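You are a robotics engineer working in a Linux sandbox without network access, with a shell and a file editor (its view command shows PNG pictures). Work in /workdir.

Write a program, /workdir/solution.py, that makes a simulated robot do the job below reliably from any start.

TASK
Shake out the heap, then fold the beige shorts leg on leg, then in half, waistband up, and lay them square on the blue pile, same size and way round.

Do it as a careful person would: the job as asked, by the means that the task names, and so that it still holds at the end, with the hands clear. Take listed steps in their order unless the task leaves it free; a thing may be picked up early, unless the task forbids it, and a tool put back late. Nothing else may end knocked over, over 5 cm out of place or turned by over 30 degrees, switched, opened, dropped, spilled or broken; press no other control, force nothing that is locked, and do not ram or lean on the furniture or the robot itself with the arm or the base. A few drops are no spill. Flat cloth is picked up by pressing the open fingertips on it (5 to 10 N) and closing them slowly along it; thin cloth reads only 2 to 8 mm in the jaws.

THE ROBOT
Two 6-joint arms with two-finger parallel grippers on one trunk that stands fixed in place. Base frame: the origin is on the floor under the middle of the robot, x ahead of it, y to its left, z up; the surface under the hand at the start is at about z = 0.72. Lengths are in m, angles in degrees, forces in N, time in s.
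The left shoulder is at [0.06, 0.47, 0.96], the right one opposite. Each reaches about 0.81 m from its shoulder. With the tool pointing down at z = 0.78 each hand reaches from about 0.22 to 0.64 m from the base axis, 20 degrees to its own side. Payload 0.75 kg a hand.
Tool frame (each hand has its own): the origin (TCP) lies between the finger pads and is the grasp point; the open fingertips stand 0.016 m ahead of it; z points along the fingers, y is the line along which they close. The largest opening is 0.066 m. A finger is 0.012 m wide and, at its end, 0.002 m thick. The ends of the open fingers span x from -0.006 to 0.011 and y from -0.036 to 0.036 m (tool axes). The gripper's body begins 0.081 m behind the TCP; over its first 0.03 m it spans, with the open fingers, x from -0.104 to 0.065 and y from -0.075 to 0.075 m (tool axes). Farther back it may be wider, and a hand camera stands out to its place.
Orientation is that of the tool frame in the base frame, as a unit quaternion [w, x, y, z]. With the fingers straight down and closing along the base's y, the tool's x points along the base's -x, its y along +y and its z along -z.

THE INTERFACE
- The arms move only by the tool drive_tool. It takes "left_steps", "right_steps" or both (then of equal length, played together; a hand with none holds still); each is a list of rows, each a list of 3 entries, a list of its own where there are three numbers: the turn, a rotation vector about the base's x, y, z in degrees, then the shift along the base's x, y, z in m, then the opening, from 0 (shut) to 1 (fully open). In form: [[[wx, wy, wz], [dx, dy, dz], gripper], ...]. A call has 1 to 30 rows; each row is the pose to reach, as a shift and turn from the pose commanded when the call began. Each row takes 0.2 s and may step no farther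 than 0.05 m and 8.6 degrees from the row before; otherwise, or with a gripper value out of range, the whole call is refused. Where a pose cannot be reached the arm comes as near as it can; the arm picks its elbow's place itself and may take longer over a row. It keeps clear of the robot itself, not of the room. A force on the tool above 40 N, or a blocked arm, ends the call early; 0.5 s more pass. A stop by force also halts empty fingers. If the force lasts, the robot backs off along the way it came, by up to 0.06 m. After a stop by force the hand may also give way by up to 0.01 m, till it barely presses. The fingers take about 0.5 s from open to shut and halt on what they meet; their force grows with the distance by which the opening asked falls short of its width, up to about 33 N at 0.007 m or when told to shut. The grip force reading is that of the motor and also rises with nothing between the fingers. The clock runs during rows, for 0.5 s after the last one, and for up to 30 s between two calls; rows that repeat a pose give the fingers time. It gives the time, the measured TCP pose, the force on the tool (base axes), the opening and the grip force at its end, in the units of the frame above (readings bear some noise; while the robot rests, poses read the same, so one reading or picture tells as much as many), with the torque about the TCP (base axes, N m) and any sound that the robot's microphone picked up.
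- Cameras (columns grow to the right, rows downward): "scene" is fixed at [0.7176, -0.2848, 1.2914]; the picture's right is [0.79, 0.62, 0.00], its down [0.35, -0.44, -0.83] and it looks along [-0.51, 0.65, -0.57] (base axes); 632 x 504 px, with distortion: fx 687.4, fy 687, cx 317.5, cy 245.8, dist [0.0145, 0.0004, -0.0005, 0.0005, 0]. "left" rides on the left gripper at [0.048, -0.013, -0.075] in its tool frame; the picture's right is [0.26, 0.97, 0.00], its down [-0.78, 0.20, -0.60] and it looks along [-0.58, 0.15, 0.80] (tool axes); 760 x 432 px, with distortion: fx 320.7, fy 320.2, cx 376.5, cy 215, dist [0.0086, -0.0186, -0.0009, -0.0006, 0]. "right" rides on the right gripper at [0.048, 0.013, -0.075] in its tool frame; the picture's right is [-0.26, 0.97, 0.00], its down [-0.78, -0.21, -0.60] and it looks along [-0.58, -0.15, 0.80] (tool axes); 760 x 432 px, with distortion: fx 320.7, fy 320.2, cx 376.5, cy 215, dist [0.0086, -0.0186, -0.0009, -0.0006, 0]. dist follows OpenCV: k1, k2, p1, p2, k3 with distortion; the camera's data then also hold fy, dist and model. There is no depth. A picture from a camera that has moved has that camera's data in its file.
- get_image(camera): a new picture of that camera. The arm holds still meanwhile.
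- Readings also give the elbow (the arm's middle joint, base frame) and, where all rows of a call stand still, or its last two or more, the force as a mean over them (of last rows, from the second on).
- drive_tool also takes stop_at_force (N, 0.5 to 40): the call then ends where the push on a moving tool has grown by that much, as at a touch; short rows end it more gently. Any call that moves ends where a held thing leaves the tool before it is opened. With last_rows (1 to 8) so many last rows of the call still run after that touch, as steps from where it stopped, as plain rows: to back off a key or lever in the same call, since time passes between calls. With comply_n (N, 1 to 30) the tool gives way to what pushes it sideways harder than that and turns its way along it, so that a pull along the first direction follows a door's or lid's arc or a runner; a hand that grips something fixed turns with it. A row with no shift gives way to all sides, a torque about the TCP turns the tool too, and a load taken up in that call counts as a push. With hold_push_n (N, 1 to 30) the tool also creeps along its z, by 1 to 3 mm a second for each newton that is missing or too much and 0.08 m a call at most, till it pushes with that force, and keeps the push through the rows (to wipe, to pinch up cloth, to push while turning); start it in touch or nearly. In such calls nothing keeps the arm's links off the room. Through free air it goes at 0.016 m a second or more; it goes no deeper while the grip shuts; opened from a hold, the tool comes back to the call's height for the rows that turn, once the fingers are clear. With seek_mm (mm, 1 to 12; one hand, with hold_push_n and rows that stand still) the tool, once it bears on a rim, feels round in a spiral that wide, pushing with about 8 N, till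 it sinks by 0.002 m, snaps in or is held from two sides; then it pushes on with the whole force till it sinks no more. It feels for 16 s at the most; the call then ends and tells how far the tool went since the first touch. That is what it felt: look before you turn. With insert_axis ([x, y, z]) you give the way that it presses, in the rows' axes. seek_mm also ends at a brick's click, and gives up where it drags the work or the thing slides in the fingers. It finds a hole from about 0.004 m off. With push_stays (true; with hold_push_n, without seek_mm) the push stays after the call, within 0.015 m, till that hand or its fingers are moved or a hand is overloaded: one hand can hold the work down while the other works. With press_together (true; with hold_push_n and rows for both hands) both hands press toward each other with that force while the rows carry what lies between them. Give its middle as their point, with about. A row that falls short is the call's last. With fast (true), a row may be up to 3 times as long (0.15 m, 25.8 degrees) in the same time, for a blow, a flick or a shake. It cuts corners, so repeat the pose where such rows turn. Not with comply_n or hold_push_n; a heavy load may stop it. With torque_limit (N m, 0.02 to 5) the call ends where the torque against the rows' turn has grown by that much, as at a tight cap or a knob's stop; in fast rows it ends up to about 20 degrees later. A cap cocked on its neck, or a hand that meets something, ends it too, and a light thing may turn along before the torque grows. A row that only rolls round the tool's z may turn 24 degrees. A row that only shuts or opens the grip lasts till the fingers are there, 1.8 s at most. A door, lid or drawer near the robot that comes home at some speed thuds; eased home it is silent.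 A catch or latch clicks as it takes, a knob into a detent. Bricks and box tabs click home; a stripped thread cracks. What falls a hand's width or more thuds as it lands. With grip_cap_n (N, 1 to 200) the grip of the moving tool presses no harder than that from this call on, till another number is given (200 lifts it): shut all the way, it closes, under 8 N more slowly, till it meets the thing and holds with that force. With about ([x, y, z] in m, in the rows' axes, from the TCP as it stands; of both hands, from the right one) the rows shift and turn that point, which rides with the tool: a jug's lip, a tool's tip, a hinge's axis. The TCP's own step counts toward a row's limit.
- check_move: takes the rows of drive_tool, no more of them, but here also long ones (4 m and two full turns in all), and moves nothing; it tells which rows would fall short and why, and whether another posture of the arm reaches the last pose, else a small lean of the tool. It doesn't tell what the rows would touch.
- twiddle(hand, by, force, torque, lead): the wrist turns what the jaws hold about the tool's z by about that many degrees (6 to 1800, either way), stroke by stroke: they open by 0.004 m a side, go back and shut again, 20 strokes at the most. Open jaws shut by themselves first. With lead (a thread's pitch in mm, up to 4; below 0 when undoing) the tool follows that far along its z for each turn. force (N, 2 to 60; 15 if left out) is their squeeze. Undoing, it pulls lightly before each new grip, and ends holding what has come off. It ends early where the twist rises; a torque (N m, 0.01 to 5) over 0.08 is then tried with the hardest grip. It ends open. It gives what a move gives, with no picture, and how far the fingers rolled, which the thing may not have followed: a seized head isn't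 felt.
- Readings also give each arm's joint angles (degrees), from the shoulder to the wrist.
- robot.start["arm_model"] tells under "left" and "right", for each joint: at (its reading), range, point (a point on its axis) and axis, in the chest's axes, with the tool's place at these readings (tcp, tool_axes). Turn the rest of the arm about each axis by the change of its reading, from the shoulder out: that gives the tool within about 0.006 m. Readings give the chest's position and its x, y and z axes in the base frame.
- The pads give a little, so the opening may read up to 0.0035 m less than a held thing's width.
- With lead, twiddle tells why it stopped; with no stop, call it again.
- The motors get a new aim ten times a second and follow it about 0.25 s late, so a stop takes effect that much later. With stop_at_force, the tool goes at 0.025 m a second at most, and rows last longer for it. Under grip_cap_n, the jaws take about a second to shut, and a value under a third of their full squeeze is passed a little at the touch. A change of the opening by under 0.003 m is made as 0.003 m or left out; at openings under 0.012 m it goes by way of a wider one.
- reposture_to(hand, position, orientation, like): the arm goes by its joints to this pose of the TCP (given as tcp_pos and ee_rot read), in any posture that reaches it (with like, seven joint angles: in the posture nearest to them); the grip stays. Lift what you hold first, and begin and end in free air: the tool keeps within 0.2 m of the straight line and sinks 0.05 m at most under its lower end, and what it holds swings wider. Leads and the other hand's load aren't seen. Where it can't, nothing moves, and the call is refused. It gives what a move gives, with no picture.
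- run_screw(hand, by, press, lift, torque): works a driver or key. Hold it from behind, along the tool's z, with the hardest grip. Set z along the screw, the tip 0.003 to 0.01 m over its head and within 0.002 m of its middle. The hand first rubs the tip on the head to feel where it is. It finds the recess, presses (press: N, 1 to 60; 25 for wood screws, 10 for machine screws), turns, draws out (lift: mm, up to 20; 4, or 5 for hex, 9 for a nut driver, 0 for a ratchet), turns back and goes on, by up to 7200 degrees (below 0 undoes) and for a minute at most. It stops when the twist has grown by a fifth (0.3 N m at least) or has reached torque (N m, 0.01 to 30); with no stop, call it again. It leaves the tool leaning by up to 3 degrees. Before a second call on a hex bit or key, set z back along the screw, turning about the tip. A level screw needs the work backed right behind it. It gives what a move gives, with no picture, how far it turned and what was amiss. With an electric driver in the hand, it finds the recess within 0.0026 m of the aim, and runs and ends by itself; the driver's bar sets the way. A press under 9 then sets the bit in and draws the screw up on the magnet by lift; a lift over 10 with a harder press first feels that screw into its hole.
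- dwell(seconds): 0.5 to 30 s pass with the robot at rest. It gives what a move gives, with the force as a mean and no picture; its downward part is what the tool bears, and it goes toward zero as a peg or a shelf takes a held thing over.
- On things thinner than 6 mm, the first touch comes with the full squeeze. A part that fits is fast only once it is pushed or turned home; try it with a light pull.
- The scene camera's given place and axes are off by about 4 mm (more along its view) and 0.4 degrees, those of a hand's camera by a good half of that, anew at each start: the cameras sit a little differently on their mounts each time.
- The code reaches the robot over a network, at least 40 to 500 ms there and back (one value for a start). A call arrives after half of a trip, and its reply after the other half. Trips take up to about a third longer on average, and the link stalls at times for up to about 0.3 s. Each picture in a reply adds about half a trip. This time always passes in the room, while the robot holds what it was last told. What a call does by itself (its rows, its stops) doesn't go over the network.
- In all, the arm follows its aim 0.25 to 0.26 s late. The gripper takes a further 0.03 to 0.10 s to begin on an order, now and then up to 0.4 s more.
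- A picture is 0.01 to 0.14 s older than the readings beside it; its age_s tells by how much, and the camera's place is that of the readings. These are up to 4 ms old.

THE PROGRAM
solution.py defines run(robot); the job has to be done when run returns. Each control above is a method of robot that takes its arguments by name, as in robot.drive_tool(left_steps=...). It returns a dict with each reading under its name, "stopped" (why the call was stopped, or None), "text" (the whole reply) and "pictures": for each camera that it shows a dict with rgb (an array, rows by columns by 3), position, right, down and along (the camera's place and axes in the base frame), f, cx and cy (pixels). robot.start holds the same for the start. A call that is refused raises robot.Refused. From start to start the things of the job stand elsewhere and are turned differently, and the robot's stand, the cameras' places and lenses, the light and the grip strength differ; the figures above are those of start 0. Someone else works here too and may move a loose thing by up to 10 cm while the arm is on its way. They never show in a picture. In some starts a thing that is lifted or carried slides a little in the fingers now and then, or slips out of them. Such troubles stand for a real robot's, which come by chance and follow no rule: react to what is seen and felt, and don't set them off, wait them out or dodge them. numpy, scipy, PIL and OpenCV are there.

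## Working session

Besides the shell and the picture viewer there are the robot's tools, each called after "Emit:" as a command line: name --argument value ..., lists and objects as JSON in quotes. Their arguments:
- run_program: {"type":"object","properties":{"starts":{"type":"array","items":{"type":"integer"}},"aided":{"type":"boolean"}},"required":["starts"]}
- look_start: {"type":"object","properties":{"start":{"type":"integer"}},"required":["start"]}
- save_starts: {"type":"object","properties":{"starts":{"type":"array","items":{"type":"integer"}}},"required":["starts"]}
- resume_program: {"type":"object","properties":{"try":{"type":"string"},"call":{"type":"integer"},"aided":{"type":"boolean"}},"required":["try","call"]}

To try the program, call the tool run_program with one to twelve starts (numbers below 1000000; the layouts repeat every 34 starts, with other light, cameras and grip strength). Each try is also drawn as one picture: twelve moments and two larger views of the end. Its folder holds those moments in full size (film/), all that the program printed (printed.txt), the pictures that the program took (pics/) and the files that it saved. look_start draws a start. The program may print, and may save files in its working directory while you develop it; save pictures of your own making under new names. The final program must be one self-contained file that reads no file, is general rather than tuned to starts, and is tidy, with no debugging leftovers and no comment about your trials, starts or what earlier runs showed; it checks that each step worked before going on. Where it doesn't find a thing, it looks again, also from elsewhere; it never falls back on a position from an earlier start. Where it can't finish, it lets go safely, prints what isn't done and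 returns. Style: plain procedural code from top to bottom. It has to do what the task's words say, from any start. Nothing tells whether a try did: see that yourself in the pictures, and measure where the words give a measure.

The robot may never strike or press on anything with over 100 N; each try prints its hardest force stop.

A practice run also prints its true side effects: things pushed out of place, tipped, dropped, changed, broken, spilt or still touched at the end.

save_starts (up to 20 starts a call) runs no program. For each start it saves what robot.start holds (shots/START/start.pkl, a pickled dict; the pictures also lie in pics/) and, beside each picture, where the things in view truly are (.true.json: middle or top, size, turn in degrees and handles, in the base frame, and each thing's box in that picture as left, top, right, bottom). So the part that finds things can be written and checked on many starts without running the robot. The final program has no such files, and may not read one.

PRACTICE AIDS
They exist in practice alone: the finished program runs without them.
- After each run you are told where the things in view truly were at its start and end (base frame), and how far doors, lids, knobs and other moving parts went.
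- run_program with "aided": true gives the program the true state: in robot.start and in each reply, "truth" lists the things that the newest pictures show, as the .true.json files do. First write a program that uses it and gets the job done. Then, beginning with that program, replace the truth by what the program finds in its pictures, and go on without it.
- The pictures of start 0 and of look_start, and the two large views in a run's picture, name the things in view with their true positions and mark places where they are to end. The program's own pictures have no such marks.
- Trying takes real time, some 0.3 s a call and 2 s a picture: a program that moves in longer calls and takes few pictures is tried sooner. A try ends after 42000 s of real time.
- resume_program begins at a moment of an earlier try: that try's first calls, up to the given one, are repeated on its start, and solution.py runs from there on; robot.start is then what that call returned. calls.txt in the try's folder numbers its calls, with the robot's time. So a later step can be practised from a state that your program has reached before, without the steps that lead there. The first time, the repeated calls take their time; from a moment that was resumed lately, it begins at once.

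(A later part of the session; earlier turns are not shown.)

```bash
cd /workdir; cat dev/b_see.py
```

```text
# ---------------------------------------------------------------- cameras

def finger_mask(h, shape):
    """Pixels of a hand's picture that its own fingers hide."""
    mask = np.zeros(shape, np.uint8)
    if h in HANDS:
        fingers = OPEN_FINGERS if S['reply'][h + '_width'] > HALF_OPENING else SHUT_FINGERS
        mask = cv2.dilate(cv2.fillPoly(mask, [np.array(finger) for finger in fingers], 1), disc(16))
    return (mask[:, ::-1] if h == 'right' else mask) > 0


def disc(radius):
    return cv2.getStructuringElement(cv2.MORPH_ELLIPSE, (2 * int(radius) + 1,) * 2)


def colour_kinds(rgb):
    """The colour class of each pixel, with red and blue balanced on the table's green."""
    r, g, b = cv2.split(cv2.GaussianBlur(rgb, (0, 0), 1.0) + 3)
    burnt = (r > 250) & (g > 245)
    green = (r < 0.95 * g) & (b < g) & (r + b < 1.82 * g) & (g > 60)
    darkest = 45
    if green.sum() > 2000:
        gain = np.clip(np.sqrt(1.08 / np.median(b[green] / r[green])), 0.92, 1.05)
        r, b, darkest = r / gain, b * gain, max(darkest, 0.42 * np.median(g[green]))
    kind = np.zeros(r.shape, np.uint8)
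    kind[(b > 1.06 * r) & (b > 1.02 * g) & (b > 35)] = GREY_BLUE
    kind[(b > 1.3 * r) & (b > 1.2 * g) & (b > 35)] = BLUE
    kind[(r < 0.95 * g) & (b < 0.99 * g) & (r + b < 1.86 * g) & (g > 28)] = GREEN
    kind[(r > 0.96 * g) & (b < 0.93 * r) & (r > darkest) | burnt] = TAN
    return kind


def make_view(h, picture):
    """A picture with its colour classes and the joint readings that go with it."""
    view = dict(picture, hand=h, place=np.array(picture['position'], float),
                axes=np.array([picture['right'], picture['down'], picture['along']], float),
                lens=np.array([[picture['f'], 0, picture['cx']], [0, picture['fy'], picture['cy']], [0, 0, 1]]),
                dist=np.array(picture['dist'], float))
    view['given'] = view['place'], view['axes']
    if h in HANDS:
        sign = -SIDE[h]
        view['joints'] = np.array(S['reply'][h + '_joint angles'])[[0, 1, 3, 4, 5, 6]] * [sign, 1, 1, sign, 1, sign]
    view['kind'] = colour_kinds(np.asarray(picture['rgb'], np.float32))
    view['kind'][finger_mask(h, view['kind'].shape)] = HIDDEN
    view['rim'] = green_rim(view)
    return view


def camera_rays(view, pixels):
    flat = cv2.undistortPoints(np.array(pixels, float).reshape(-1, 1, 2), view['lens'], view['dist']).reshape(-1, 2)
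    return unit(np.c_[flat, np.ones(len(flat))])


def project(view, points):
    local = (np.asarray(points) - view['place']) @ view['axes'].T
    depth = np.maximum(local[..., 2], 1e-4)
    x, y = np.clip(local[..., 0] / depth, -9, 9), np.clip(local[..., 1] / depth, -9, 9)
    k1, k2, p1, p2, k3 = view['dist']
    r = np.minimum(x * x + y * y, 2.5)
    gain = 1 + k1 * r + k2 * r ** 2 + k3 * r ** 3
    return np.stack([view['cx'] + view['f'] * (x * gain + 2 * p1 * x * y + p2 * (r + 2 * x * x)),
                     view['cy'] + view['fy'] * (y * gain + p1 * (r + 2 * y * y) + 2 * p2 * x * y)], -1)


def green_rim(view):
    """Rays to the borders of the table's green, and the normal of the plane each border runs in."""
    green = cv2.morphologyEx(np.uint8(view['kind'] == GREEN), cv2.MORPH_OPEN, disc(1))
    clear = cv2.erode(np.uint8(~np.isin(view['kind'], (HIDDEN, BLUE))), disc(5), borderValue=0)
    here, ahead = [np.zeros((1, 2))], [np.ones((1, 2))]
    for line in cv2.findContours(green, cv2.RETR_LIST, cv2.CHAIN_APPROX_NONE)[0]:
        line = line[:, 0]
        if len(line) > 100:
            after, before = np.roll(line, -8, 0), np.roll(line, 8, 0)
            straight = np.linalg.norm((after + before) / 2 - line, axis=1) < 1.3
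            keep = straight & (clear[line[:, 1], line[:, 0]] > 0) & (np.arange(len(line)) % 5 == 0)
            along = unit(after - before)
            border = line + 0.5 * along[:, ::-1] * [-1, 1]
            here.append(border[keep])
            ahead.append((border + along)[keep])
    rays = camera_rays(view, np.vstack(here))
    return rays, unit(np.cross(rays, camera_rays(view, np.vstack(ahead))))


def box_corners(box):
    """Corners of (x, y, length, width, yaw), anticlockwise."""
    half = np.array([[1, 1], [-1, 1], [-1, -1], [1, -1]]) * box[2:4] / 2
    return box[:2] + half[:, :1] * towards(box[4]) + half[:, 1:] * towards(box[4] + 90)


def place_of(box):
    return box[[0, 1, 4]]


def landmarks(place, table, board):
    """The edges of table and board that border on green as seen from place: their two ends."""
    edges = []
    for box, top in ((table, TABLE), (board, TABLE + BOARD_THICKNESS)):
        if box is not None:
            corners = box_corners(box)
            for a, b in zip(corners, np.roll(corners, -1, 0)):
                z = TABLE if (place[:2] - a) @ towards(heading(b - a) - 90) > 0 else top
                edges.append([at(a, z), at(b, z)][::1 if box is table else -1])
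    return np.array(edges)


def match_edges(view, place, axes, edges, tolerance):
    """For each border ray, the edge it lies on, or -1."""
    rays, normals = view['rim'][0] @ axes, view['rim'][1] @ axes
    a, b = edges[:, 0] - place, edges[:, 1] - place
    planes = unit(np.cross(a, b))
    miss = np.abs(rays @ planes.T)
    miss[(rays @ np.cross(planes, a).T < 0) | (rays @ np.cross(b, planes).T < 0) | (normals @ planes.T < 0.975)] = 9
    return np.where(miss.min(1) < tolerance, miss.argmin(1), -1)


def edge_misses(view, place, axes, edges, match):
    planes = unit(np.cross(edges[:, 0] - place, edges[:, 1] - place))
    return (view['rim'][0][match >= 0] @ axes * planes[match[match >= 0]]).sum(1)


def true_camera(view, errors):
    """Place and axes of a camera, and how far its tool is off, given joint and mount errors."""
    place, axes = view['given']
    shift, turn = np.zeros(3), np.eye(3)
    if 'joints' in view:
        read, true = forward(view['hand'], view['joints']), forward(view['hand'], view['joints'] + errors[6:])
        shift, turn = true[0] - read[0], true[1] @ read[1].T
        place = true[0] + turn @ (place - read[0])
    axes = cv2.Rodrigues(np.radians(errors[3:6]))[0] @ axes @ turn.T
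    return place + errors[:3] @ axes, axes, shift


def calibrate(views, tolerances):
    """Fits the table, the board and each camera's errors so that all views agree on their edges."""
    mount = [0.0025] * 3 + [0.25] * 3
    spread = {'table': [0.05, 0.2, 0.05, 0.2, 1], 'board': [0.02] * 4 + [5], 'scene': [0.004] * 3 + [0.4] * 3,
              'left': mount + [1, 1, 1, 3, 3, 3], 'right': mount + [1, 1, 1, 3, 3, 3]}
    fit = S['fit']
    names = list(fit)
    cuts = np.cumsum([len(fit[name]) for name in names])[:-1]
    scale = np.concatenate([spread[name] for name in names])
    prior = np.concatenate([fit[name] * (name in ('table', 'board')) for name in names])

    def sights(x):
        guess = dict(zip(names, np.split(x, cuts)))
        for view in views:
            place, axes, shift = true_camera(view, guess[view['hand']])
            yield (view, place, axes, landmarks(place, guess['table'], guess.get('board'))), shift

    def misfit(x, matches, weights, tolerance):
        parts = [(x - prior) / scale]
        for (sight, shift), match, weight in zip(sights(x), matches, weights):
            parts += [weight * np.arcsinh(edge_misses(*sight, match) * 8 / tolerance), shift / 0.012]
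        return np.concatenate(parts)

    x = np.concatenate([fit[name] for name in names])
    for tolerance in tolerances:
        matches = [match_edges(*sight, tolerance) for sight, _ in sights(x)]
        weights = [np.sqrt(4 / (12 + np.bincount(m + 1)))[m[m >= 0] + 1] for m in matches]
        x = least_squares(misfit, x, x_scale=scale, max_nfev=4, args=(matches, weights, tolerance)).x
    fit.update(zip(names, np.split(x, cuts)))
    for view in views:
        view['place'], view['axes'], _ = true_camera(view, fit[view['hand']])


def settle(view):
    """Applies the calibration to a new view and trims its turn to the edges that it shows."""
    place, axes, _ = true_camera(view, S['fit'][view['hand']])
    edges = landmarks(place, S['fit']['table'], None)
    match = match_edges(view, place, axes, edges, 0.015)
    weight = np.sqrt(4 / (30 + np.bincount(match + 1)))[match[match >= 0] + 1]

    def misfit(turn):
        misses = edge_misses(view, place, cv2.Rodrigues(turn)[0] @ axes, edges, match)
        return np.r_[weight * np.arcsinh(misses / 0.003), turn / 0.003]

    view['place'], view['axes'] = place, cv2.Rodrigues(least_squares(misfit, np.zeros(3), x_scale=0.003).x)[0] @ axes
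    return view


# ---------------------------------------------------------------- maps of the table top

def to_cell(xy):
    return (np.asarray(xy)[..., :2] - MAP_ORIGIN) / CELL


def to_table(cell):
    return np.asarray(cell) * CELL + MAP_ORIGIN


def cells_of(mask):
    return to_table(np.argwhere(mask)[:, ::-1])


def polygon_mask(corners):
    return cv2.fillPoly(np.zeros(MAP_SHAPE, np.uint8), [np.int32(np.round(to_cell(corners)))], 1) > 0


def box_mask(box, margin=0.0):
    return polygon_mask(box_corners(box + np.array([0, 0, 2, 2, 0]) * margin))


def morph(mask, operation, radius):
    return cv2.morphologyEx(np.uint8(mask), operation, disc(round(radius / CELL))) > 0


def depth_in(mask):
    """How far inside the mask each cell lies; below zero outside."""
    inside, outside = (cv2.distanceTransform(np.uint8(part), cv2.DIST_L2, 5) for part in (mask, ~mask))
    return (inside - outside) * CELL


def sample(mask, points):
    cell = np.clip(np.round(to_cell(points)).astype(int), 0, np.array(MAP_SHAPE[::-1]) - 1)
    return mask[cell[..., 1], cell[..., 0]]


def top_view(view, z, layer='kind'):
    """The picture as it falls on the level z, cell by cell."""
    rows, columns = np.mgrid[1.5:MAP_SHAPE[0]:4, 1.5:MAP_SHAPE[1]:4]
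    pixels = project(view, np.dstack([to_table(np.dstack([columns, rows])), np.full(rows.shape, z)]))
    pixels = cv2.resize(np.float32(pixels), MAP_SHAPE[::-1])
    return cv2.remap(view[layer], pixels, None, cv2.INTER_NEAREST, borderValue=HIDDEN)


def blobs(mask):
    """The filled connected parts of a mask, largest first."""
    lines = cv2.findContours(np.uint8(mask), cv2.RETR_EXTERNAL, cv2.CHAIN_APPROX_NONE)[0]
    lines = sorted((line for line in lines if cv2.contourArea(line) * CELL ** 2 > 0.004), key=cv2.contourArea)
    return [cv2.drawContours(np.zeros(MAP_SHAPE, np.uint8), [line], 0, 1, -1) > 0 for line in lines[::-1]]


def outline(mask):
    lines = cv2.findContours(np.uint8(mask), cv2.RETR_EXTERNAL, cv2.CHAIN_APPROX_NONE)[0]
    return to_table(max(lines, key=len)[::-1, 0])


def fit_box(mask):
    """The smallest box around a mask, its length running away from the robot."""
    centre, size, yaw = cv2.minAreaRect(np.float32(outline(mask)))
    quarters = round(yaw / 90)
    return np.array([*centre, *np.roll(size, quarters) + CELL, yaw - 90 * quarters])


def guess_table(views):
    """A first box around the green that the views show."""
    kinds = np.array([top_view(view, TABLE) for view in views])
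    found = blobs((kinds == GREEN).sum(0) > 0.4 * (kinds != HIDDEN).sum(0))
    if not found:
        return None
    green = cells_of(found[0])
    near, far = np.percentile(green[:, 0], [10, 90]) @ np.array([[9, -1], [-1, 9]]) / 8
    rays = [(view['place'], view['rim'][0] @ view['axes']) for view in views]
    ys = np.concatenate([place[1] + (TABLE - place[2]) * (ray[:, 1] / ray[:, 2])[ray[:, 2] < -0.4] for place, ray in rays])
    right, left = np.percentile(ys, [2.5, 99])
    return np.array([(near + far) / 2, (left + right) / 2, far - near, left - right, 0])


def find_pile(views):
    """Where the top of the blue pile is, or None."""
    kinds = np.array([top_view(view, TABLE + PILE_HEIGHT - 0.005) for view in views])
    blue = np.isin(kinds, (BLUE, GREY_BLUE)).sum(0) > 2 * np.isin(kinds, (GREEN, TAN)).sum(0)
    deep = (kinds == BLUE).sum(0) / np.maximum((kinds != HIDDEN).sum(0), 1)
    found = [blob for blob in blobs(morph(blue & box_mask(S['fit']['table']), cv2.MORPH_OPEN, 0.008))
             if deep[blob].sum() * CELL ** 2 > 0.015]
    return max(found, key=lambda blob: deep[blob].mean(), default=None)


def guess_board(views, pile):
    """A first box around the board under the pile."""
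    kinds = np.array([top_view(view, TABLE + BOARD_THICKNESS) for view in views])
    wood = (kinds == TAN).sum(0) > np.maximum(2 * (kinds == GREEN).sum(0), 0.2 * (kinds != HIDDEN).sum(0))
    board = morph(wood & box_mask(pile, 0.035) | box_mask(pile, 0.004), cv2.MORPH_CLOSE, 0.01)
    return fit_box(morph(board, cv2.MORPH_OPEN, 0.06))
```

```bash
cd /workdir; cat dev/c_find.py
```

```text
def find_cloth(views):
    """Where the beige cloth covers the table, and where bare table was seen."""
    kinds = np.array([top_view(view, TABLE + 0.006) for view in views])
    bare = morph((kinds == GREEN).any(0), cv2.MORPH_OPEN, 0.004)
    tan = (kinds == TAN).any(0) & ~bare & box_mask(S['fit']['table'], -0.006) & ~box_mask(S['fit']['board'], 0.008)
    found = blobs(morph(morph(tan, cv2.MORPH_CLOSE, 0.002), cv2.MORPH_OPEN, 0.002))
    warmth = np.zeros(MAP_SHAPE)
    for view, kind in zip(views, kinds):
        rgb = top_view(view, TABLE + 0.006, 'rgb') + 3.0
        warmth += (kind == TAN) * (1 - rgb[..., 2] / rgb[..., 0])
    warmth /= np.maximum((kinds == TAN).sum(0), 1)
    found = [blob for blob in found if cells_of(blob)[:, 1].min() < S['fit']['board'][1]]
    return max(found, key=lambda blob: (warmth[blob] ** 2).sum()) if found else None, bare


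def find_corners(cloth, bare):
    """The corners of the cloth's outline that stand against bare table."""
    line = outline(cloth)
    length = np.r_[0, np.cumsum(np.linalg.norm(np.diff(line[::2], axis=0), axis=1))]
    line = np.stack([np.interp(np.arange(0, length[-1], CELL), length, axis) for axis in line[::2].T], 1)
    back, ahead = unit(np.roll(line, 7, 0) - line), unit(np.roll(line, -7, 0) - line)
    opening = (heading(back.T) - heading(ahead.T)) % 360
    near_bare = morph(bare, cv2.MORPH_DILATE, 0.008)
    corners = []
    for i in np.flatnonzero(opening < 140):
        if np.roll(opening, 8 - i)[:17].argmin() != 8:
            continue
        arms = [line[(i + way_round * np.arange(3, 17)) % len(line)] for way_round in (1, -1)]
        edges = [unit(arm[7:].mean(0) - arm[:7].mean(0)) for arm in arms]
        angle = (heading(edges[1]) - heading(edges[0])) % 360
        if not 40 < angle < 135 or sample(near_bare, np.vstack(arms)).mean() < 0.8:
            continue
        reach = np.linalg.solve(np.array([edges[0], -edges[1]]).T, arms[1].mean(0) - arms[0].mean(0))
        point = arms[0].mean(0) + reach[0] * edges[0]
        runs = []
        for way_round, edge in zip((1, -1), edges):
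            rest = line[(i + way_round * np.arange(4, 120)) % len(line)] - point
            astray = np.abs(rest @ towards(heading(edge) + 90)) > 0.002 + 0.1 * np.abs(rest @ edge)
            runs.append(CELL * (4 + np.r_[astray, True].argmax()))
        ring = point + 0.045 * towards(np.arange(0, 360, 5)).T
        corners.append({'point': point, 'edges': edges, 'angle': angle, 'runs': runs,
                        'blunt': np.linalg.norm(line - point, axis=1).min(), 'crowd': sample(cloth, ring).mean()})
    return corners


def find_tip(cloth, point, outward):
    """The bit of the cloth near point that lies farthest outward, as a list of one corner or of none."""
    cells = cells_of(cloth)
    near = cells[np.linalg.norm(cells - point, axis=1) < 0.07]
    if len(near) == 0:
        return []
    tip = near[near @ outward > (near @ outward).max() - CELL].mean(0)
    inward = heading(cells[np.linalg.norm(cells - tip, axis=1) < 0.035].mean(0) - tip)
    return [{'point': tip, 'edges': [towards(inward - 45), towards(inward + 45)], 'blunt': 0.0}]


def roundness(corner):
    """Small for the sharp square corner of a waistband, large for a fold."""
    return corner['blunt'] / 0.002 + abs(corner['angle'] - 90) / 12 + abs(corner['crowd'] - 0.26) / 0.04


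def edge_point(cloth, point, outward, lane=0.012):
    """Where the cloth ends on the way outward through point."""
    along, across = np.meshgrid(np.arange(-0.07, 0.07, CELL), np.linspace(-lane, lane, 7))
    inside = sample(cloth, point + along[..., None] * outward + across[..., None] * towards(heading(outward) + 90))
    return point + outward * (along[inside].max() if inside.any() else 0.0)


def edge_line(cloth, a, b):
    """A place on the edge that runs about from a to b with the cloth on its left, headed along it."""
    outward = towards(heading(b - a) - 90)
    edge = np.array([edge_point(cloth, a + (b - a) * s, outward, CELL) for s in np.linspace(0.08, 0.92, 20)])
    fit = cv2.fitLine(np.float32(edge), cv2.DIST_L1, 0, 1e-4, 1e-4).ravel()
    return np.r_[fit[2:], heading(fit[:2] * np.sign(fit[:2] @ (b - a)))]


def waist_ends(cloth, left, right):
    """The two ends of the waistband's edge, which lies towards the robot from about left to about right."""
    edge, ends = edge_line(cloth, left, right), []
    outward = towards(edge[2] - 90)
    for guess, sideways in ((left, -towards(edge[2])), (right, towards(edge[2]))):
        end = within(edge, (seen_from(edge, guess)[0], 0.024))
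        end = edge_point(cloth, end, sideways, 0.006) + 0.024 * outward
        ends.append(edge_point(cloth, end - 0.022 * sideways, outward) + 0.022 * sideways)
    return ends


def find_inseam(view, hem, down):
    """Where the legs meet on the line of the hems: at the sharpest line that runs along them."""
    offsets = np.arange(0.1, -0.1, -CELL / 2)
    line = hem + offsets[:, None] * towards(heading(down) + 90)
    grid = line - np.arange(0.012, 0.09, CELL)[:, None, None] * down
    pixels = np.float32(project(view, np.dstack([grid, np.full(grid.shape[:2], TABLE + 0.012)])))
    strip = np.log(cv2.remap(np.float32(view['rgb'][..., 0]) + 10, pixels, None, cv2.INTER_LINEAR, borderMode=cv2.BORDER_REPLICATE))
    fine, coarse = (cv2.GaussianBlur(strip, (0, 0), blur, sigmaY=2) for blur in (1.2, 2.4))
    sharp = cv2.GaussianBlur(((fine - coarse) ** 2).mean(0)[None], (0, 0), 12)[0]
    return line[np.argmax(sharp * (1 - (offsets / 0.1) ** 2) ** 2)]


def fold_corner(cloth, planned):
    """Where the second fold is to meet the first one, headed down the legs of the doubled shorts."""
    place = planned
    for _ in range(2):
        fold = edge_line(cloth, *within(place, [(-0.2, 0), (0.06, 0)]))
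        waist, hem = (edge_line(cloth, *within(place, end)) for end in ([(-RISE, 0.18), (-RISE, 0.04)], [(LEG, 0.07), (LEG, 0.25)]))
        along = seen_from(fold, [waist[:2], hem[:2], planned[:2]])[:, 0] + [S['pile'][2], -LEG - 0.004, -0.004] - ROLL
        place = np.r_[within(fold, (np.clip(along[0], np.median(along) - 0.008, np.median(along) + 0.008), 0)), fold[2]]
    note('along', along - along[2])  # DEV
    return place


def misfit(cloth, shape, ignored=False):
    """How far the cloth sticks out of an outline or falls short of it, away from the board and the ignored cells."""
    inside, counted = polygon_mask(shape), ~(box_mask(S['fit']['board'], 0.03) | ignored)
    return max(-depth_in(a)[b & counted].min(initial=0) for a, b in ((inside, cloth), (cloth, inside)))


def doubled_misfit(cloth, place):
    """The same for the outline of shorts that lie leg on leg."""
    middle = within(place, DOUBLED.mean(0))
    shape = DOUBLED - DOUBLED.mean(0)
    return misfit(cloth, within(best_fit(np.float32(cloth) * 2 - 1, shape, np.r_[middle, place[2]], middle, 0.3, 15), shape))


def cloth_shift(view, cloth, point):
    """How far the cloth's outline near point lies from its place in the map; None if it is gone."""
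    kind, centre, span = top_view(view, TABLE + 0.008), tuple(np.round(to_cell(point))), 12
    tan = (kind == TAN) & ~box_mask(S['fit']['board'], 0.012)
    seen = cv2.getRectSubPix(np.float32(tan) - np.isin(kind, (GREEN, BLUE, GREY_BLUE)), (49, 49), centre)
    if np.abs(seen).sum() < 200:
        return np.zeros(2)
    known = cv2.getRectSubPix(np.float32(cloth) * 2 - 1, (49 + 2 * span,) * 2, centre)
    agreement = cv2.matchTemplate(known, seen, cv2.TM_CCORR).ravel() / np.abs(seen).sum()
    shifts = (span - np.mgrid[:2 * span + 1, :2 * span + 1][::-1].reshape(2, -1).T) * CELL
    best = np.argmax(agreement - 2.5 * np.linalg.norm(shifts, axis=1))
    note('track', np.round(shifts[best] * 1000), float(agreement[best]))  # DEV
    return shifts[best] if agreement[best] > 0.55 else None


def cast(view, line, height, level):
    """The cells of a level that the view shows in line with an outline this high above the table."""
    eye = view['place']
    return polygon_mask(eye[:2] + (line - eye[:2]) * (eye[2] - level) / (eye[2] - TABLE - height))


def cloth_evidence(views, level):
    """Cell by cell, 1 where the views show cloth at this level, -1 where they show none, 0 where they can't tell."""
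    seen = np.zeros(MAP_SHAPE, np.float32)
    for view in views:
        kind, top = top_view(view, level), cast(view, within(place_of(S['pile']), S['shape']), PILE_HEIGHT, level)
        wood = morph(cast(view, box_corners(S['fit']['board']), BOARD_THICKNESS, level) & ~top, cv2.MORPH_DILATE, 0.006)
        seen += np.float32((kind == TAN) & ~wood) - np.isin(kind, (GREEN, BLUE))
    return np.clip(seen, -1, 1)


def basket_evidence(views):
    """The same for the grey basket, at the level of its rim."""
    seen, level = np.zeros(MAP_SHAPE, np.float32), TABLE + BASKET_HEIGHT
    for view in views:
        kind, table = top_view(view, level), cast(view, box_corners(S['fit']['table']), 0, level)
        seen += np.isin(kind, (BLUE, GREY_BLUE)) | (kind == 0) & morph(table, cv2.MORPH_ERODE, 0.01)
        seen -= 4 * (kind == GREEN) + (kind == TAN)
    return np.clip(seen, -1, 1) * (box_mask(S['fit']['table'], 0.03) & ~box_mask(S['fit']['board'], 0.08))


def find_basket(views):
    """A box around the basket's rim, or None."""
    grey = morph(morph(basket_evidence(views) > 0, cv2.MORPH_CLOSE, 0.006), cv2.MORPH_OPEN, 0.04)
    found = [blob for blob in blobs(grey) if cells_of(blob)[:, 1].max() < S['fit']['board'][1]]
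    return fit_box(found[0]) if found else None


def best_fit(seen, shape, guess, pivot, stiffness, span=35):
    """The place near guess where an outline covers most evidence; it turns freely about pivot, and shifts against stiffness."""
    half, fits = 125, []
    patch = cv2.getRectSubPix(cv2.GaussianBlur(seen, (0, 0), 4), (2 * (half + span) + 1,) * 2, tuple(to_cell(guess)))
    shifts = (np.mgrid[:2 * span + 1, :2 * span + 1][::-1].reshape(2, -1).T - span) * CELL
    for turn in range(-25, 26):
        line = np.int32(np.round(within(np.array([half, half, guess[2] + turn]), shape / CELL)))
        stencil = cv2.fillPoly(np.zeros((2 * half + 1,) * 2, np.float32), [line], 1)
        swing = within(np.r_[pivot, turn], guess[:2] - pivot) - guess[:2]
        score = cv2.matchTemplate(patch, stencil, cv2.TM_CCORR).ravel() - stiffness * ((shifts - swing) ** 2).sum(1) / CELL ** 2
        fits.append((score.max() - 0.3 * turn ** 2, guess + np.r_[shifts[score.argmax()], turn]))
    return max(fits, key=lambda fit: fit[0])[1]


def find_shape(views, guess, pivot, stiffness):
    """The place near guess of cloth with the pile's outline."""
    on_pile = sample(box_mask(S['pile']), within(guess, 0.7 * S['shape'])).mean()
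    return best_fit(cloth_evidence(views, TABLE + 0.012 + PILE_HEIGHT * on_pile), S['shape'], guess, pivot, stiffness)
```

```bash
cd /workdir; sed -n 1,400p dev/d_job.py
```

```text
# ---------------------------------------------------------------- looking

def picture(h):
    reply = S['robot'].get_image(camera=h)
    record(h, reply)  # DEV
    view = make_view(h, reply['pictures'][h])
    return settle(view) if 'board' in S['fit'] else view


def rest_way(h):
    p = np.array([0.33, 0.42 * SIDE[h], 1.08])
    return way(p, radial(h, p, 15, 60 * SIDE[h]), 1, 0.12, by_joints=True)


def look_way(h, xy, height, swing=0):
    """Waypoint from which the hand's camera sees xy from above, between its fingers."""
    for lean_to in azimuth(h, xy) + SIDE[h] * np.arange(swing, -41, -10):
        for lean in range(47, 100, 4):
            tool = orient(lean_to + 155 * SIDE[h], lean, lean_to)
            ray = tool.apply([-0.78, 0.13 * SIDE[h], 0.62])
            p = at(xy, TABLE) + ray * height / ray[2] - tool.apply([0.048, -0.013 * SIDE[h], -0.075])
            if reachable(h, p, tool, 0.025):
                return way(p, tool, 1, 0.12, by_joints=True)
    note('NO LOOK', h, xy)  # DEV
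    return rest_way(h)


def look(targets, height, swings=(0,), parked=()):
    """Pictures from above of each hand's target."""
    views = []
    for swing in swings:
        ways = {h: [look_way(h, xy, height, swing)] for h, xy in targets.items()}
        move({**ways, **{h: [rest_way(h)] for h in parked}}, hold=1)
        views += [picture(h) for h in targets]
    return views


def watch():
    """A picture of the pile and what lies beside it, from the right hand high on its own side."""
    wrist = at(SHOULDER['right'][:2] + 0.4 * towards(azimuth('right', S['pile'])), 1.38)
    tool = radial('right', wrist, 15 + np.degrees(np.arctan2(distance('right', S['pile']) - 0.53, 0.55)), -150)
    if (tool * S['right'][1].inv()).magnitude() > np.radians(5):
        move({'right': [way(wrist + HAND * tool.apply(UP), tool, 1, 0.12, by_joints=True)]}, hold=1)
    return picture('right')


def survey():
    """Looks round, calibrates the cameras and finds table, pile, heap and basket."""
    views = [make_view(h, start) for h, start in S['robot'].start['pictures'].items()]
    for rise in (0.0, 0.1):
        for x, y, z, lean, twist in SURVEY_POSES:
            move({h: [way([x, y * SIDE[h], z + rise], radial(h, [x, y * SIDE[h]], lean, twist * SIDE[h]), 1, 0.1)]
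                  for h in HANDS}, hold=1)
            views += [picture(h) for h in HANDS]
        table = guess_table(views)
        if table is None:
            continue
        S['fit']['table'] = table
        calibrate(views, (0.15, 0.08, 0.04))
        pile = find_pile(views)
        if pile is None:
            continue
        S['fit']['board'] = guess_board(views, fit_box(pile))
        calibrate(views, (0.04, 0.02))
        cloth, pile = find_cloth(views)[0], find_pile(views)
        if cloth is None or pile is None:
            continue
        S['pile'], S['middle'], S['basket'] = fit_box(pile), cells_of(cloth).mean(0), find_basket(views)
        S['shape'] = seen_from(place_of(S['pile']), outline(pile))
        S['clutter'] = np.zeros(MAP_SHAPE, bool) if S['basket'] is None else box_mask(S['basket'], 0.008)
        S['near'] = np.sort(box_corners(S['fit']['table'])[:, 0])[:2].mean()
        note('survey', S['near'], S['basket'], S['pile'], S['fit']['left'][6:].round(1), S['fit']['right'][6:].round(1))  # DEV
        return True
    return False


# ---------------------------------------------------------------- handling cloth

def touch_point(xy, tool):
    """Where the TCP is when the fingertips touch the table, or the pile, at xy."""
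    axes, level = tool.as_matrix(), TABLE + PILE_HEIGHT * (np.abs(seen_from(place_of(S['pile']), xy)) < S['pile'][2:4] / 2).all()
    tip = TIP_DEPTH * axes[:, 2]
    return at(xy - tip[:2], level - tip[2] - min(0.011 * axes[2, 0], -0.006 * axes[2, 0]))


def clears_clutter(p, tool):
    """Whether the gripper keeps off what else stands on the table."""
    body = p + tool.apply(GRIPPER)
    return not (sample(S['clutter'], body) & (body[:, 2] < TABLE + BASKET_HEIGHT + 0.005)).any()


def has_room(p, tool):
    """Whether the gripper and the wrist keep off the clutter and off the robot's own stand."""
    along = tool.apply(UP)[0]
    return p[0] - 0.07 * along > NEAREST and p[0] - 0.29 * along > NEAREST - 0.08 and clears_clutter(p, tool)


def clears_left_arm(left, p, tool):
    """Whether the right gripper keeps to the right of the left arm in its pose left."""
    wrist = (left[0] - 0.27 * left[1].apply(UP))[:2]
    body = p + tool.apply([[0, 0, -HAND], [-0.085, 0, -0.11]])
    return seen_from(np.r_[wrist, azimuth('left', wrist)], body[:, :2])[:, 1].max() < -0.095


def pinch_tool(h, places, yaws, leeway=30, best_lean=0, left=None):
    """The tool with level fingertips and about the best lean that reaches the places, its pads about along one of yaws."""
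    choices = [(abs(off) * 20 / max(leeway, 1) + abs(lean - best_lean) + 25 * rank, yaw + off, lean)
               for rank, yaw in enumerate(yaws) for off in range(-leeway, leeway + 1, 10) for lean in range(-36, 46, 4)]
    for _, yaw, lean in sorted(choices):
        tool = orient(yaw, lean, yaw if abs(wrap(yaw - azimuth(h, places[0]))) < 90 else yaw + 180)
        if all(has_room(p, tool) and reachable(h, p - 0.01 * UP, tool, 0.012) and (not left or clears_left_arm(left, p, tool))
               for p in (touch_point(xy, tool) for xy in places)):
            return tool
    return None


def edge_bite(h, point, outward, yaws, **limits):
    """A pinch over an edge: one finger pins the cloth, the other sweeps in from beside it."""
    start = point + outward * (HALF_OPENING - BITE)
    places = [start, start - outward * SWEEP]
    return places + [pinch_tool(h, places, yaws, **limits)]


def ridge_bite(h, edge, outward, yaw, inset, offs=range(0, 91, 10), left=None):
    """A pinch of all layers next to an edge: both fingers stand on the cloth, with the pads as near yaw as the arm allows."""
    for off in offs:
        place = edge - outward * max(inset, MARGIN + HALF_OPENING * towards(off)[1])
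        tool = pinch_tool(h, [place], [yaw - SIDE[h] * off], 0, left=left)
        if tool is not None:
            break
    return [place, place - 0.002 * outward, tool]


def corner_bite(h, corner, facing, depth, **limits):
    """A pinch across the tip of a corner."""
    inward = unit(sum(corner['edges']))
    place = corner['point'] + inward * (depth + corner['blunt'])
    return [place, place + 0.003 * inward, pinch_tool(h, [place], [heading(inward) + facing], 50, **limits)]


def holds(hands, least=0.0005, most=0.035):
    return all(least < S['reply'][h + '_width'] < most for h in hands)


def has_time():
    """Whether it is early enough to shake the shorts out once more."""
    return S['reply']['time_s'] < PATIENCE


def press(touch):
    """Sinks the fingertips of each hand onto its touch point till they push on the cloth."""
    for h in touch:
        S['sent'][h] = reading(h)
    push = {'hold': 5, 'tries': 1, 'hold_push_n': PUSH, 'insert_axis': [0, 0, -1]}
    if not move({h: [way(touch[h] + 0.004 * UP, rows=3)] for h in touch}, **push):
        move({h: [way(rows=3)] for h in touch}, **push)
    report('press', touch)  # DEV
    for h in touch:
        S[h][0] = at(S[h][0], measured(h)[0][2] - 0.005)
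        S['sent'][h] = with_errors(h, *S[h][:2], -1)


def pinch(bites, cloth=None, opening=1.0, trust=1.0):
    """Presses the open fingertips down and closes them; a bite is where they land, where they meet, and the tool."""
    if any(tool is None for _, _, tool in bites.values()):
        note('no tool', {h: b[0].round(3) for h, b in bites.items()})  # DEV
        return False
    S['facing'].update({h: 90 * np.sign(tool.apply([-1, 0, 0])[1]) for h, (_, _, tool) in bites.items()})
    touch = {h: touch_point(start - SKID * towards(azimuth(h, start)), tool) for h, (start, _, tool) in bites.items()}
    ways = {}
    for h, (_, _, tool) in bites.items():
        back = -tool.apply(UP) if cloth is not None and tool.apply([1, 0, 0])[2] < 0 else UP
        above = way(touch[h] + 0.09 * back + 0.08 * UP, tool, 1, 0.11, by_joints=True)
        ways[h] = [above if turn == h else way() for turn in bites] + [way(touch[h] + 0.09 * back)]
    if not move(ways):
        return False
    tag('hover')  # DEV
    for h in bites if cloth is not None else ():
        shift = cloth_shift(picture(h), cloth, bites[h][0])
        if shift is None:
            return False
        touch[h][:2] += trust * shift
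    move({h: [way(touch[h] + 0.055 * UP, grip=opening), way(touch[h] + 0.025 * UP)] for h in bites})
    report('low', bites)  # DEV
    press(touch)
    meet = {h: S[h][0] + at(end - start, 0) for h, (start, end, _) in bites.items()}
    move({h: [way(meet[h], grip=0.15, rows=5), way(meet[h] + 0.006 * UP, grip=0)] for h in bites}, hold=1, grip_cap_n=200)
    report('shut', bites)  # DEV
    move({h: [way(meet[h] + 0.012 * UP, grip=0), way(rows=2), way(meet[h] + 0.05 * UP, rows=2)] for h in bites},
         grip_cap_n=SQUEEZE)
    report('lift', bites)  # DEV
    if not holds(bites, 0.0012):
        release(bites)
        return False
    return True


def release(hands, away=np.zeros(2), rise=0.0):
    """Opens the fingers, and on leaving wipes what stood up between them down towards away."""
    ways = {}
    for h in hands:
        p, tool = S[h][:2]
        ways[h] = []
        for far, up, grip, rows in ((0.01, 0.002 + rise, 0.55, 3), (0.04, 0.01 + rise, 0.55, 3), (0.048, 0.05, 0.55, 2),
                                    (0.03, 0.13, 1, 2)):
            pose = np.maximum(p + at(far * away, up), [min(p[0], NEAREST + 0.01), -1, 0]), tool
            if not (reachable(h, *pose) and clears_clutter(*pose)):
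                pose = carry(h, pose[0] + GRIP_DEPTH * tool.apply(UP), tool_yaw(h), lean=30)['pose'][:2]
            ways[h].append(way(*pose, grip, rows=rows))
    move(ways, grip_cap_n=200)


def set_back(hands, shift=np.zeros(2)):
    """Lowers what was just pinched onto the table again, and lets go."""
    move({h: [way(S[h][0] + at(shift, -0.035), rows=3)] for h in hands})
    release(hands)


def pinch_layers(bites, cloth, thickness):
    """Pinches, and again farther in with a hand whose jaws read too thin; whether they read thick enough in the end."""
    for depth in (0.0, 0.011, 0.022, 0.022):
        thin = {h: [start + depth * unit(end - start), end + depth * unit(end - start), tool]
                for h, (start, end, tool) in bites.items() if not holds([h], thickness)}
        if not thin:
            break
        if holds(thin):
            set_back(thin)
        pinch(thin, cloth if len(thin) == len(bites) else None)
    return holds(bites, thickness)


def carry(h, tip, yaw, step=0.048, lean=0):
    """Waypoint that brings the fingertips to tip, or as far above it as the clutter asks for."""
    for rise in np.arange(0, 0.13, 0.01):
        p, tool = reach_pose(h, np.r_[max(tip[0], STAND), tip[1], tip[2] + rise], yaw, lean)
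        if all(clears_clutter(p + at(0.02 * towards(angle), -0.012), tool) for angle in range(0, 360, 90)):
            break
    return way(p, tool, step=step)


def tool_yaw(h):
    """The yaw that the hand's tool would have if it stood upright, counted on from the arm's own heading."""
    _, _, z, w = (S[h][1] * DOWN.inv()).as_quat()
    return azimuth(h, S[h][0]) + wrap(2 * np.degrees(np.arctan2(z, w)) - azimuth(h, S[h][0]))


def dangle(xy, z, wrist, step):
    """Waypoint for the left hand while the shorts hang from it; wrist is its twist and its swing."""
    return way(*reach_pose('left', at(xy, z), azimuth('left', xy) + wrist[0], 42, wrist[1]), step=step, by_joints=True)


def shake(hands, times):
    move({h: [way(S[h][0] - 0.1 * k * UP, step=0.12) for _ in range(times) for k in (1, 0)] for h in hands}, hold=1)
    report('shake', hands)  # DEV
    return holds(hands)


def carry_between(span, stations):
    """Carries an edge between the hands; a station is its middle, its yaw, the row length and the tools' lean."""
    move({h: [carry(h, middle + at(SIDE[h] * span / 2 * towards(yaw + 90), 0), yaw + S['facing'][h], step, lean)
              for middle, yaw, step, lean in stations] for h in HANDS})
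    return holds(HANDS)


def fling(lane):
    """Shakes the shorts by their waistband, swings them out along the lane and draws them back to its start."""
    far = max((s for s in np.arange(0.2, 0.42, 0.01)
               if all(distance(h, within(lane, (s, SIDE[h] * WAIST_SPAN / 2))) < FARTHEST for h in HANDS)), default=0.2)
    stroke = np.interp(far, (0.25, 0.33), (0.35, 0.3))
    track = [(far - stroke, 1.31, 0.08, 57), (far, 1.27, stroke / 2.9, 66), (far + 0.008, 1.265, 0.1, 66),
             (far + 0.008, 1.16, 0.12, 63), (far - 0.03, 1.06, 0.12, 54), (0.13, 0.86, 0.07, 27), (0.03, 0.77, 0.045, 0),
             (0, TABLE + 0.012, 0.03, 0)]
    stations = [(at(within(lane, (s, 0)), z), lane[2], step, lean) for s, z, step, lean in track]
    if not (carry_between(WAIST_SPAN - 0.05, [([0.36, lane[1], 1.0], 0, 0.06, 30)])
            and carry_between(WAIST_SPAN, stations[:1]) and shake(HANDS, 3)):
        return False
    snap('scene', 'spread'); note('fling', lane, float(far))  # DEV
    return carry_between(WAIST_SPAN, stations[1:])


def free_lane():
    """The place from which the table is free for the open shorts, between the pile and the basket."""
    pile, basket = box_corners(S['fit']['board'])[2, 1], cells_of(S['clutter'])[:, 1].max(initial=-1)
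    return np.array([max(0.31, S['near'] + 0.08), min(pile - 0.225, np.clip(basket + 0.19, 0.03, 0.07)), 5])


def put_down(by_corner=False):
    """Shakes out whatever the hands still hold, draws it down onto the free lane, and lets go."""
    lane, held = free_lane(), [h for h in HANDS if holds([h])]
    track = [at(within(lane, (s, 0)), z) for s, z in ((0.12, 1.33), (0.29, 1.15), (0.25, 0.92), (0.12, 0.79), (0.05, TABLE + 0.02))]
    if len(held) == 2:
        carry_between(np.linalg.norm(fingertip('left') - fingertip('right')), [(at(track[0], 1.0), 0, 0.06, 33)])
        release(['left'])
    for h in held[-1:]:
        move({OTHER[h]: [rest_way(OTHER[h])]})
        move({h: [carry(h, track[0], tool_yaw(h), 0.08)]})
        shake([h], 2)
        move({h: [carry(h, p, tool_yaw(h), 0.06) for p in track[1:]]})
        S['tip'], S['middle'] = (fingertip(h)[:2], BACK) if by_corner else None, within(lane, (0.14, 0))
        release([h], BACK)


# ---------------------------------------------------------------- making room

def mark_basket(place):
    S['basket'][[0, 1, 4]] = place
    S['clutter'] = box_mask(S['basket'], 0.008)


def see_basket():
    """Looks for the basket about where it was left; whether it was seen."""
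    tag('basket')  # DEV
    guess, shape = place_of(S['basket']), box_corners(S['basket'] * [0, 0, 1, 1, 0])
    for height, swing in ((0.5, 0), (0.58, -20)):
        seen = basket_evidence(look({'right': guess[:2]}, height, (swing,), ['left']))
        place = best_fit(seen, shape, guess, guess[:2], 0.3, 60)
        note('basket', place, [TR.get('work basket', {}).get(k) for k in ('centre', 'yaw')])  # DEV
        if seen[polygon_mask(within(place, shape))].mean() > 0.45:
            mark_basket(place)
            return True
    return False


def wall_pose(place):
    """The pose in which the right hand holds the near end of the basket's right wall when the basket is at place."""
    p = at(within(place, [0.05, 0] - S['basket'][2:4] / 2), TABLE + BASKET_HEIGHT - 0.014)
    tools = [orient(place[2], lean, place[2]) for lean in sorted(range(0, 57, 2), key=lambda lean: abs(lean - 32))]
    return p, next((tool for tool in tools if reachable('right', p, tool, 0.008)), tools[0])


def slide_basket(goal):
    """The right hand slides the basket by its wall to the place goal; whether it was then seen there."""
    for _ in range(3):
        poses = [wall_pose(place) for place in np.linspace(place_of(S['basket']), goal, 5)]
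        p, tool = poses[0]
        if move({'right': [way(p + 0.1 * UP, tool, 1, 0.11, by_joints=True), way(p + 0.05 * UP), way(p, rows=2)]}, tries=1):
            move({'right': [way(grip=0, rows=4)]}, hold=1, grip_cap_n=WALL_GRIP)
        if holds(['right']):
            move({'right': [way(*pose, step=0.03) for pose in poses[1:]]})
            mark_basket(goal)
        p, tool = S['right'][:2]
        move({'right': [way(grip=0.7, rows=3), way(p + 0.06 * (UP - tool.apply(UP)), rows=3)]}, grip_cap_n=200)
        if not see_basket():
            return False
        if np.linalg.norm(S['basket'][:2] - goal[:2]) < 0.025 and abs(S['basket'][4] - goal[2]) < 12:
            return True
    return False


def far_corner():
    """The place in the table's far right corner where the basket is out of the way."""
    table = S['fit']['table']
    return np.r_[within(place_of(table), ((table - S['basket'])[2:4] / 2 - 0.012) * [1, -1]), table[4]]


# ---------------------------------------------------------------- shaking out

def take_first_corner():
    """The left hand pinches the corner that looks most like one of the waistband's; the right one fetches it if need be."""
    for attempt in range(4):
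        tag('heap')  # DEV
        cloth, bare = find_cloth(look({'left': S['middle']}, 0.42 + 0.04 * attempt, (0, SWING), ['right']))
        if cloth is None:
            continue
        S['middle'] = cells_of(cloth).mean(0)
        corners = (find_tip(cloth, *S['tip']) if S['tip'] else []) + sorted(find_corners(cloth, bare), key=roundness)
        dev_corner(corners, (2, 3))  # DEV
        choices = ((h, corner, corner_bite(h, corner, facing, 0.016)) for corner in corners[:3]
                   for h, facing in (('left', 180), ('right', 0), ('right', 180)))
        h, corner, bite = next((choice for choice in choices if choice[2][2] is not None), (None,) * 3)
        if not (bite and pinch({h: bite}, cloth, 0.72, 0)):
            continue
        if h == 'right':
            put_down(by_corner=True)
        elif attempt >= 2 or holds([h], most=ONE_CORNER):
            return True
        else:
            outward = -unit(sum(corner['edges']))
            S['tip'] = corner['point'] + 0.03 * outward, outward
            set_back([h], 0.03 * outward)
    return False


def far_corners(cloth, bare, goal):
    """The corners near goal that may end the waistband, whose other end the left hand holds."""
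    held, found = fingertip('left'), []
    for corner in find_corners(cloth, bare):
        span, to_hand = np.linalg.norm(at(corner['point'], TABLE) - held), unit(held[:2] - corner['point'])
        if (0.26 < span < 0.38 and max(edge @ to_hand for edge in corner['edges']) > 0.3
                and np.linalg.norm(corner['point'] - goal) < 0.13 and roundness(corner) < 8):
            found.append(corner)
    dev_corner(sorted(found, key=roundness), (2, 3), find_corners(cloth, bare), held)  # DEV
    return sorted(found, key=roundness)


def take_second_corner():
    """Shakes the shorts from the left hand, lays them out in a curve, and pinches the waistband's far corner."""
    goal = np.array([max(0.33, S['near'] + 0.14), min(0.05, box_corners(S['fit']['board'])[:, 1].min() - 0.24)])
```

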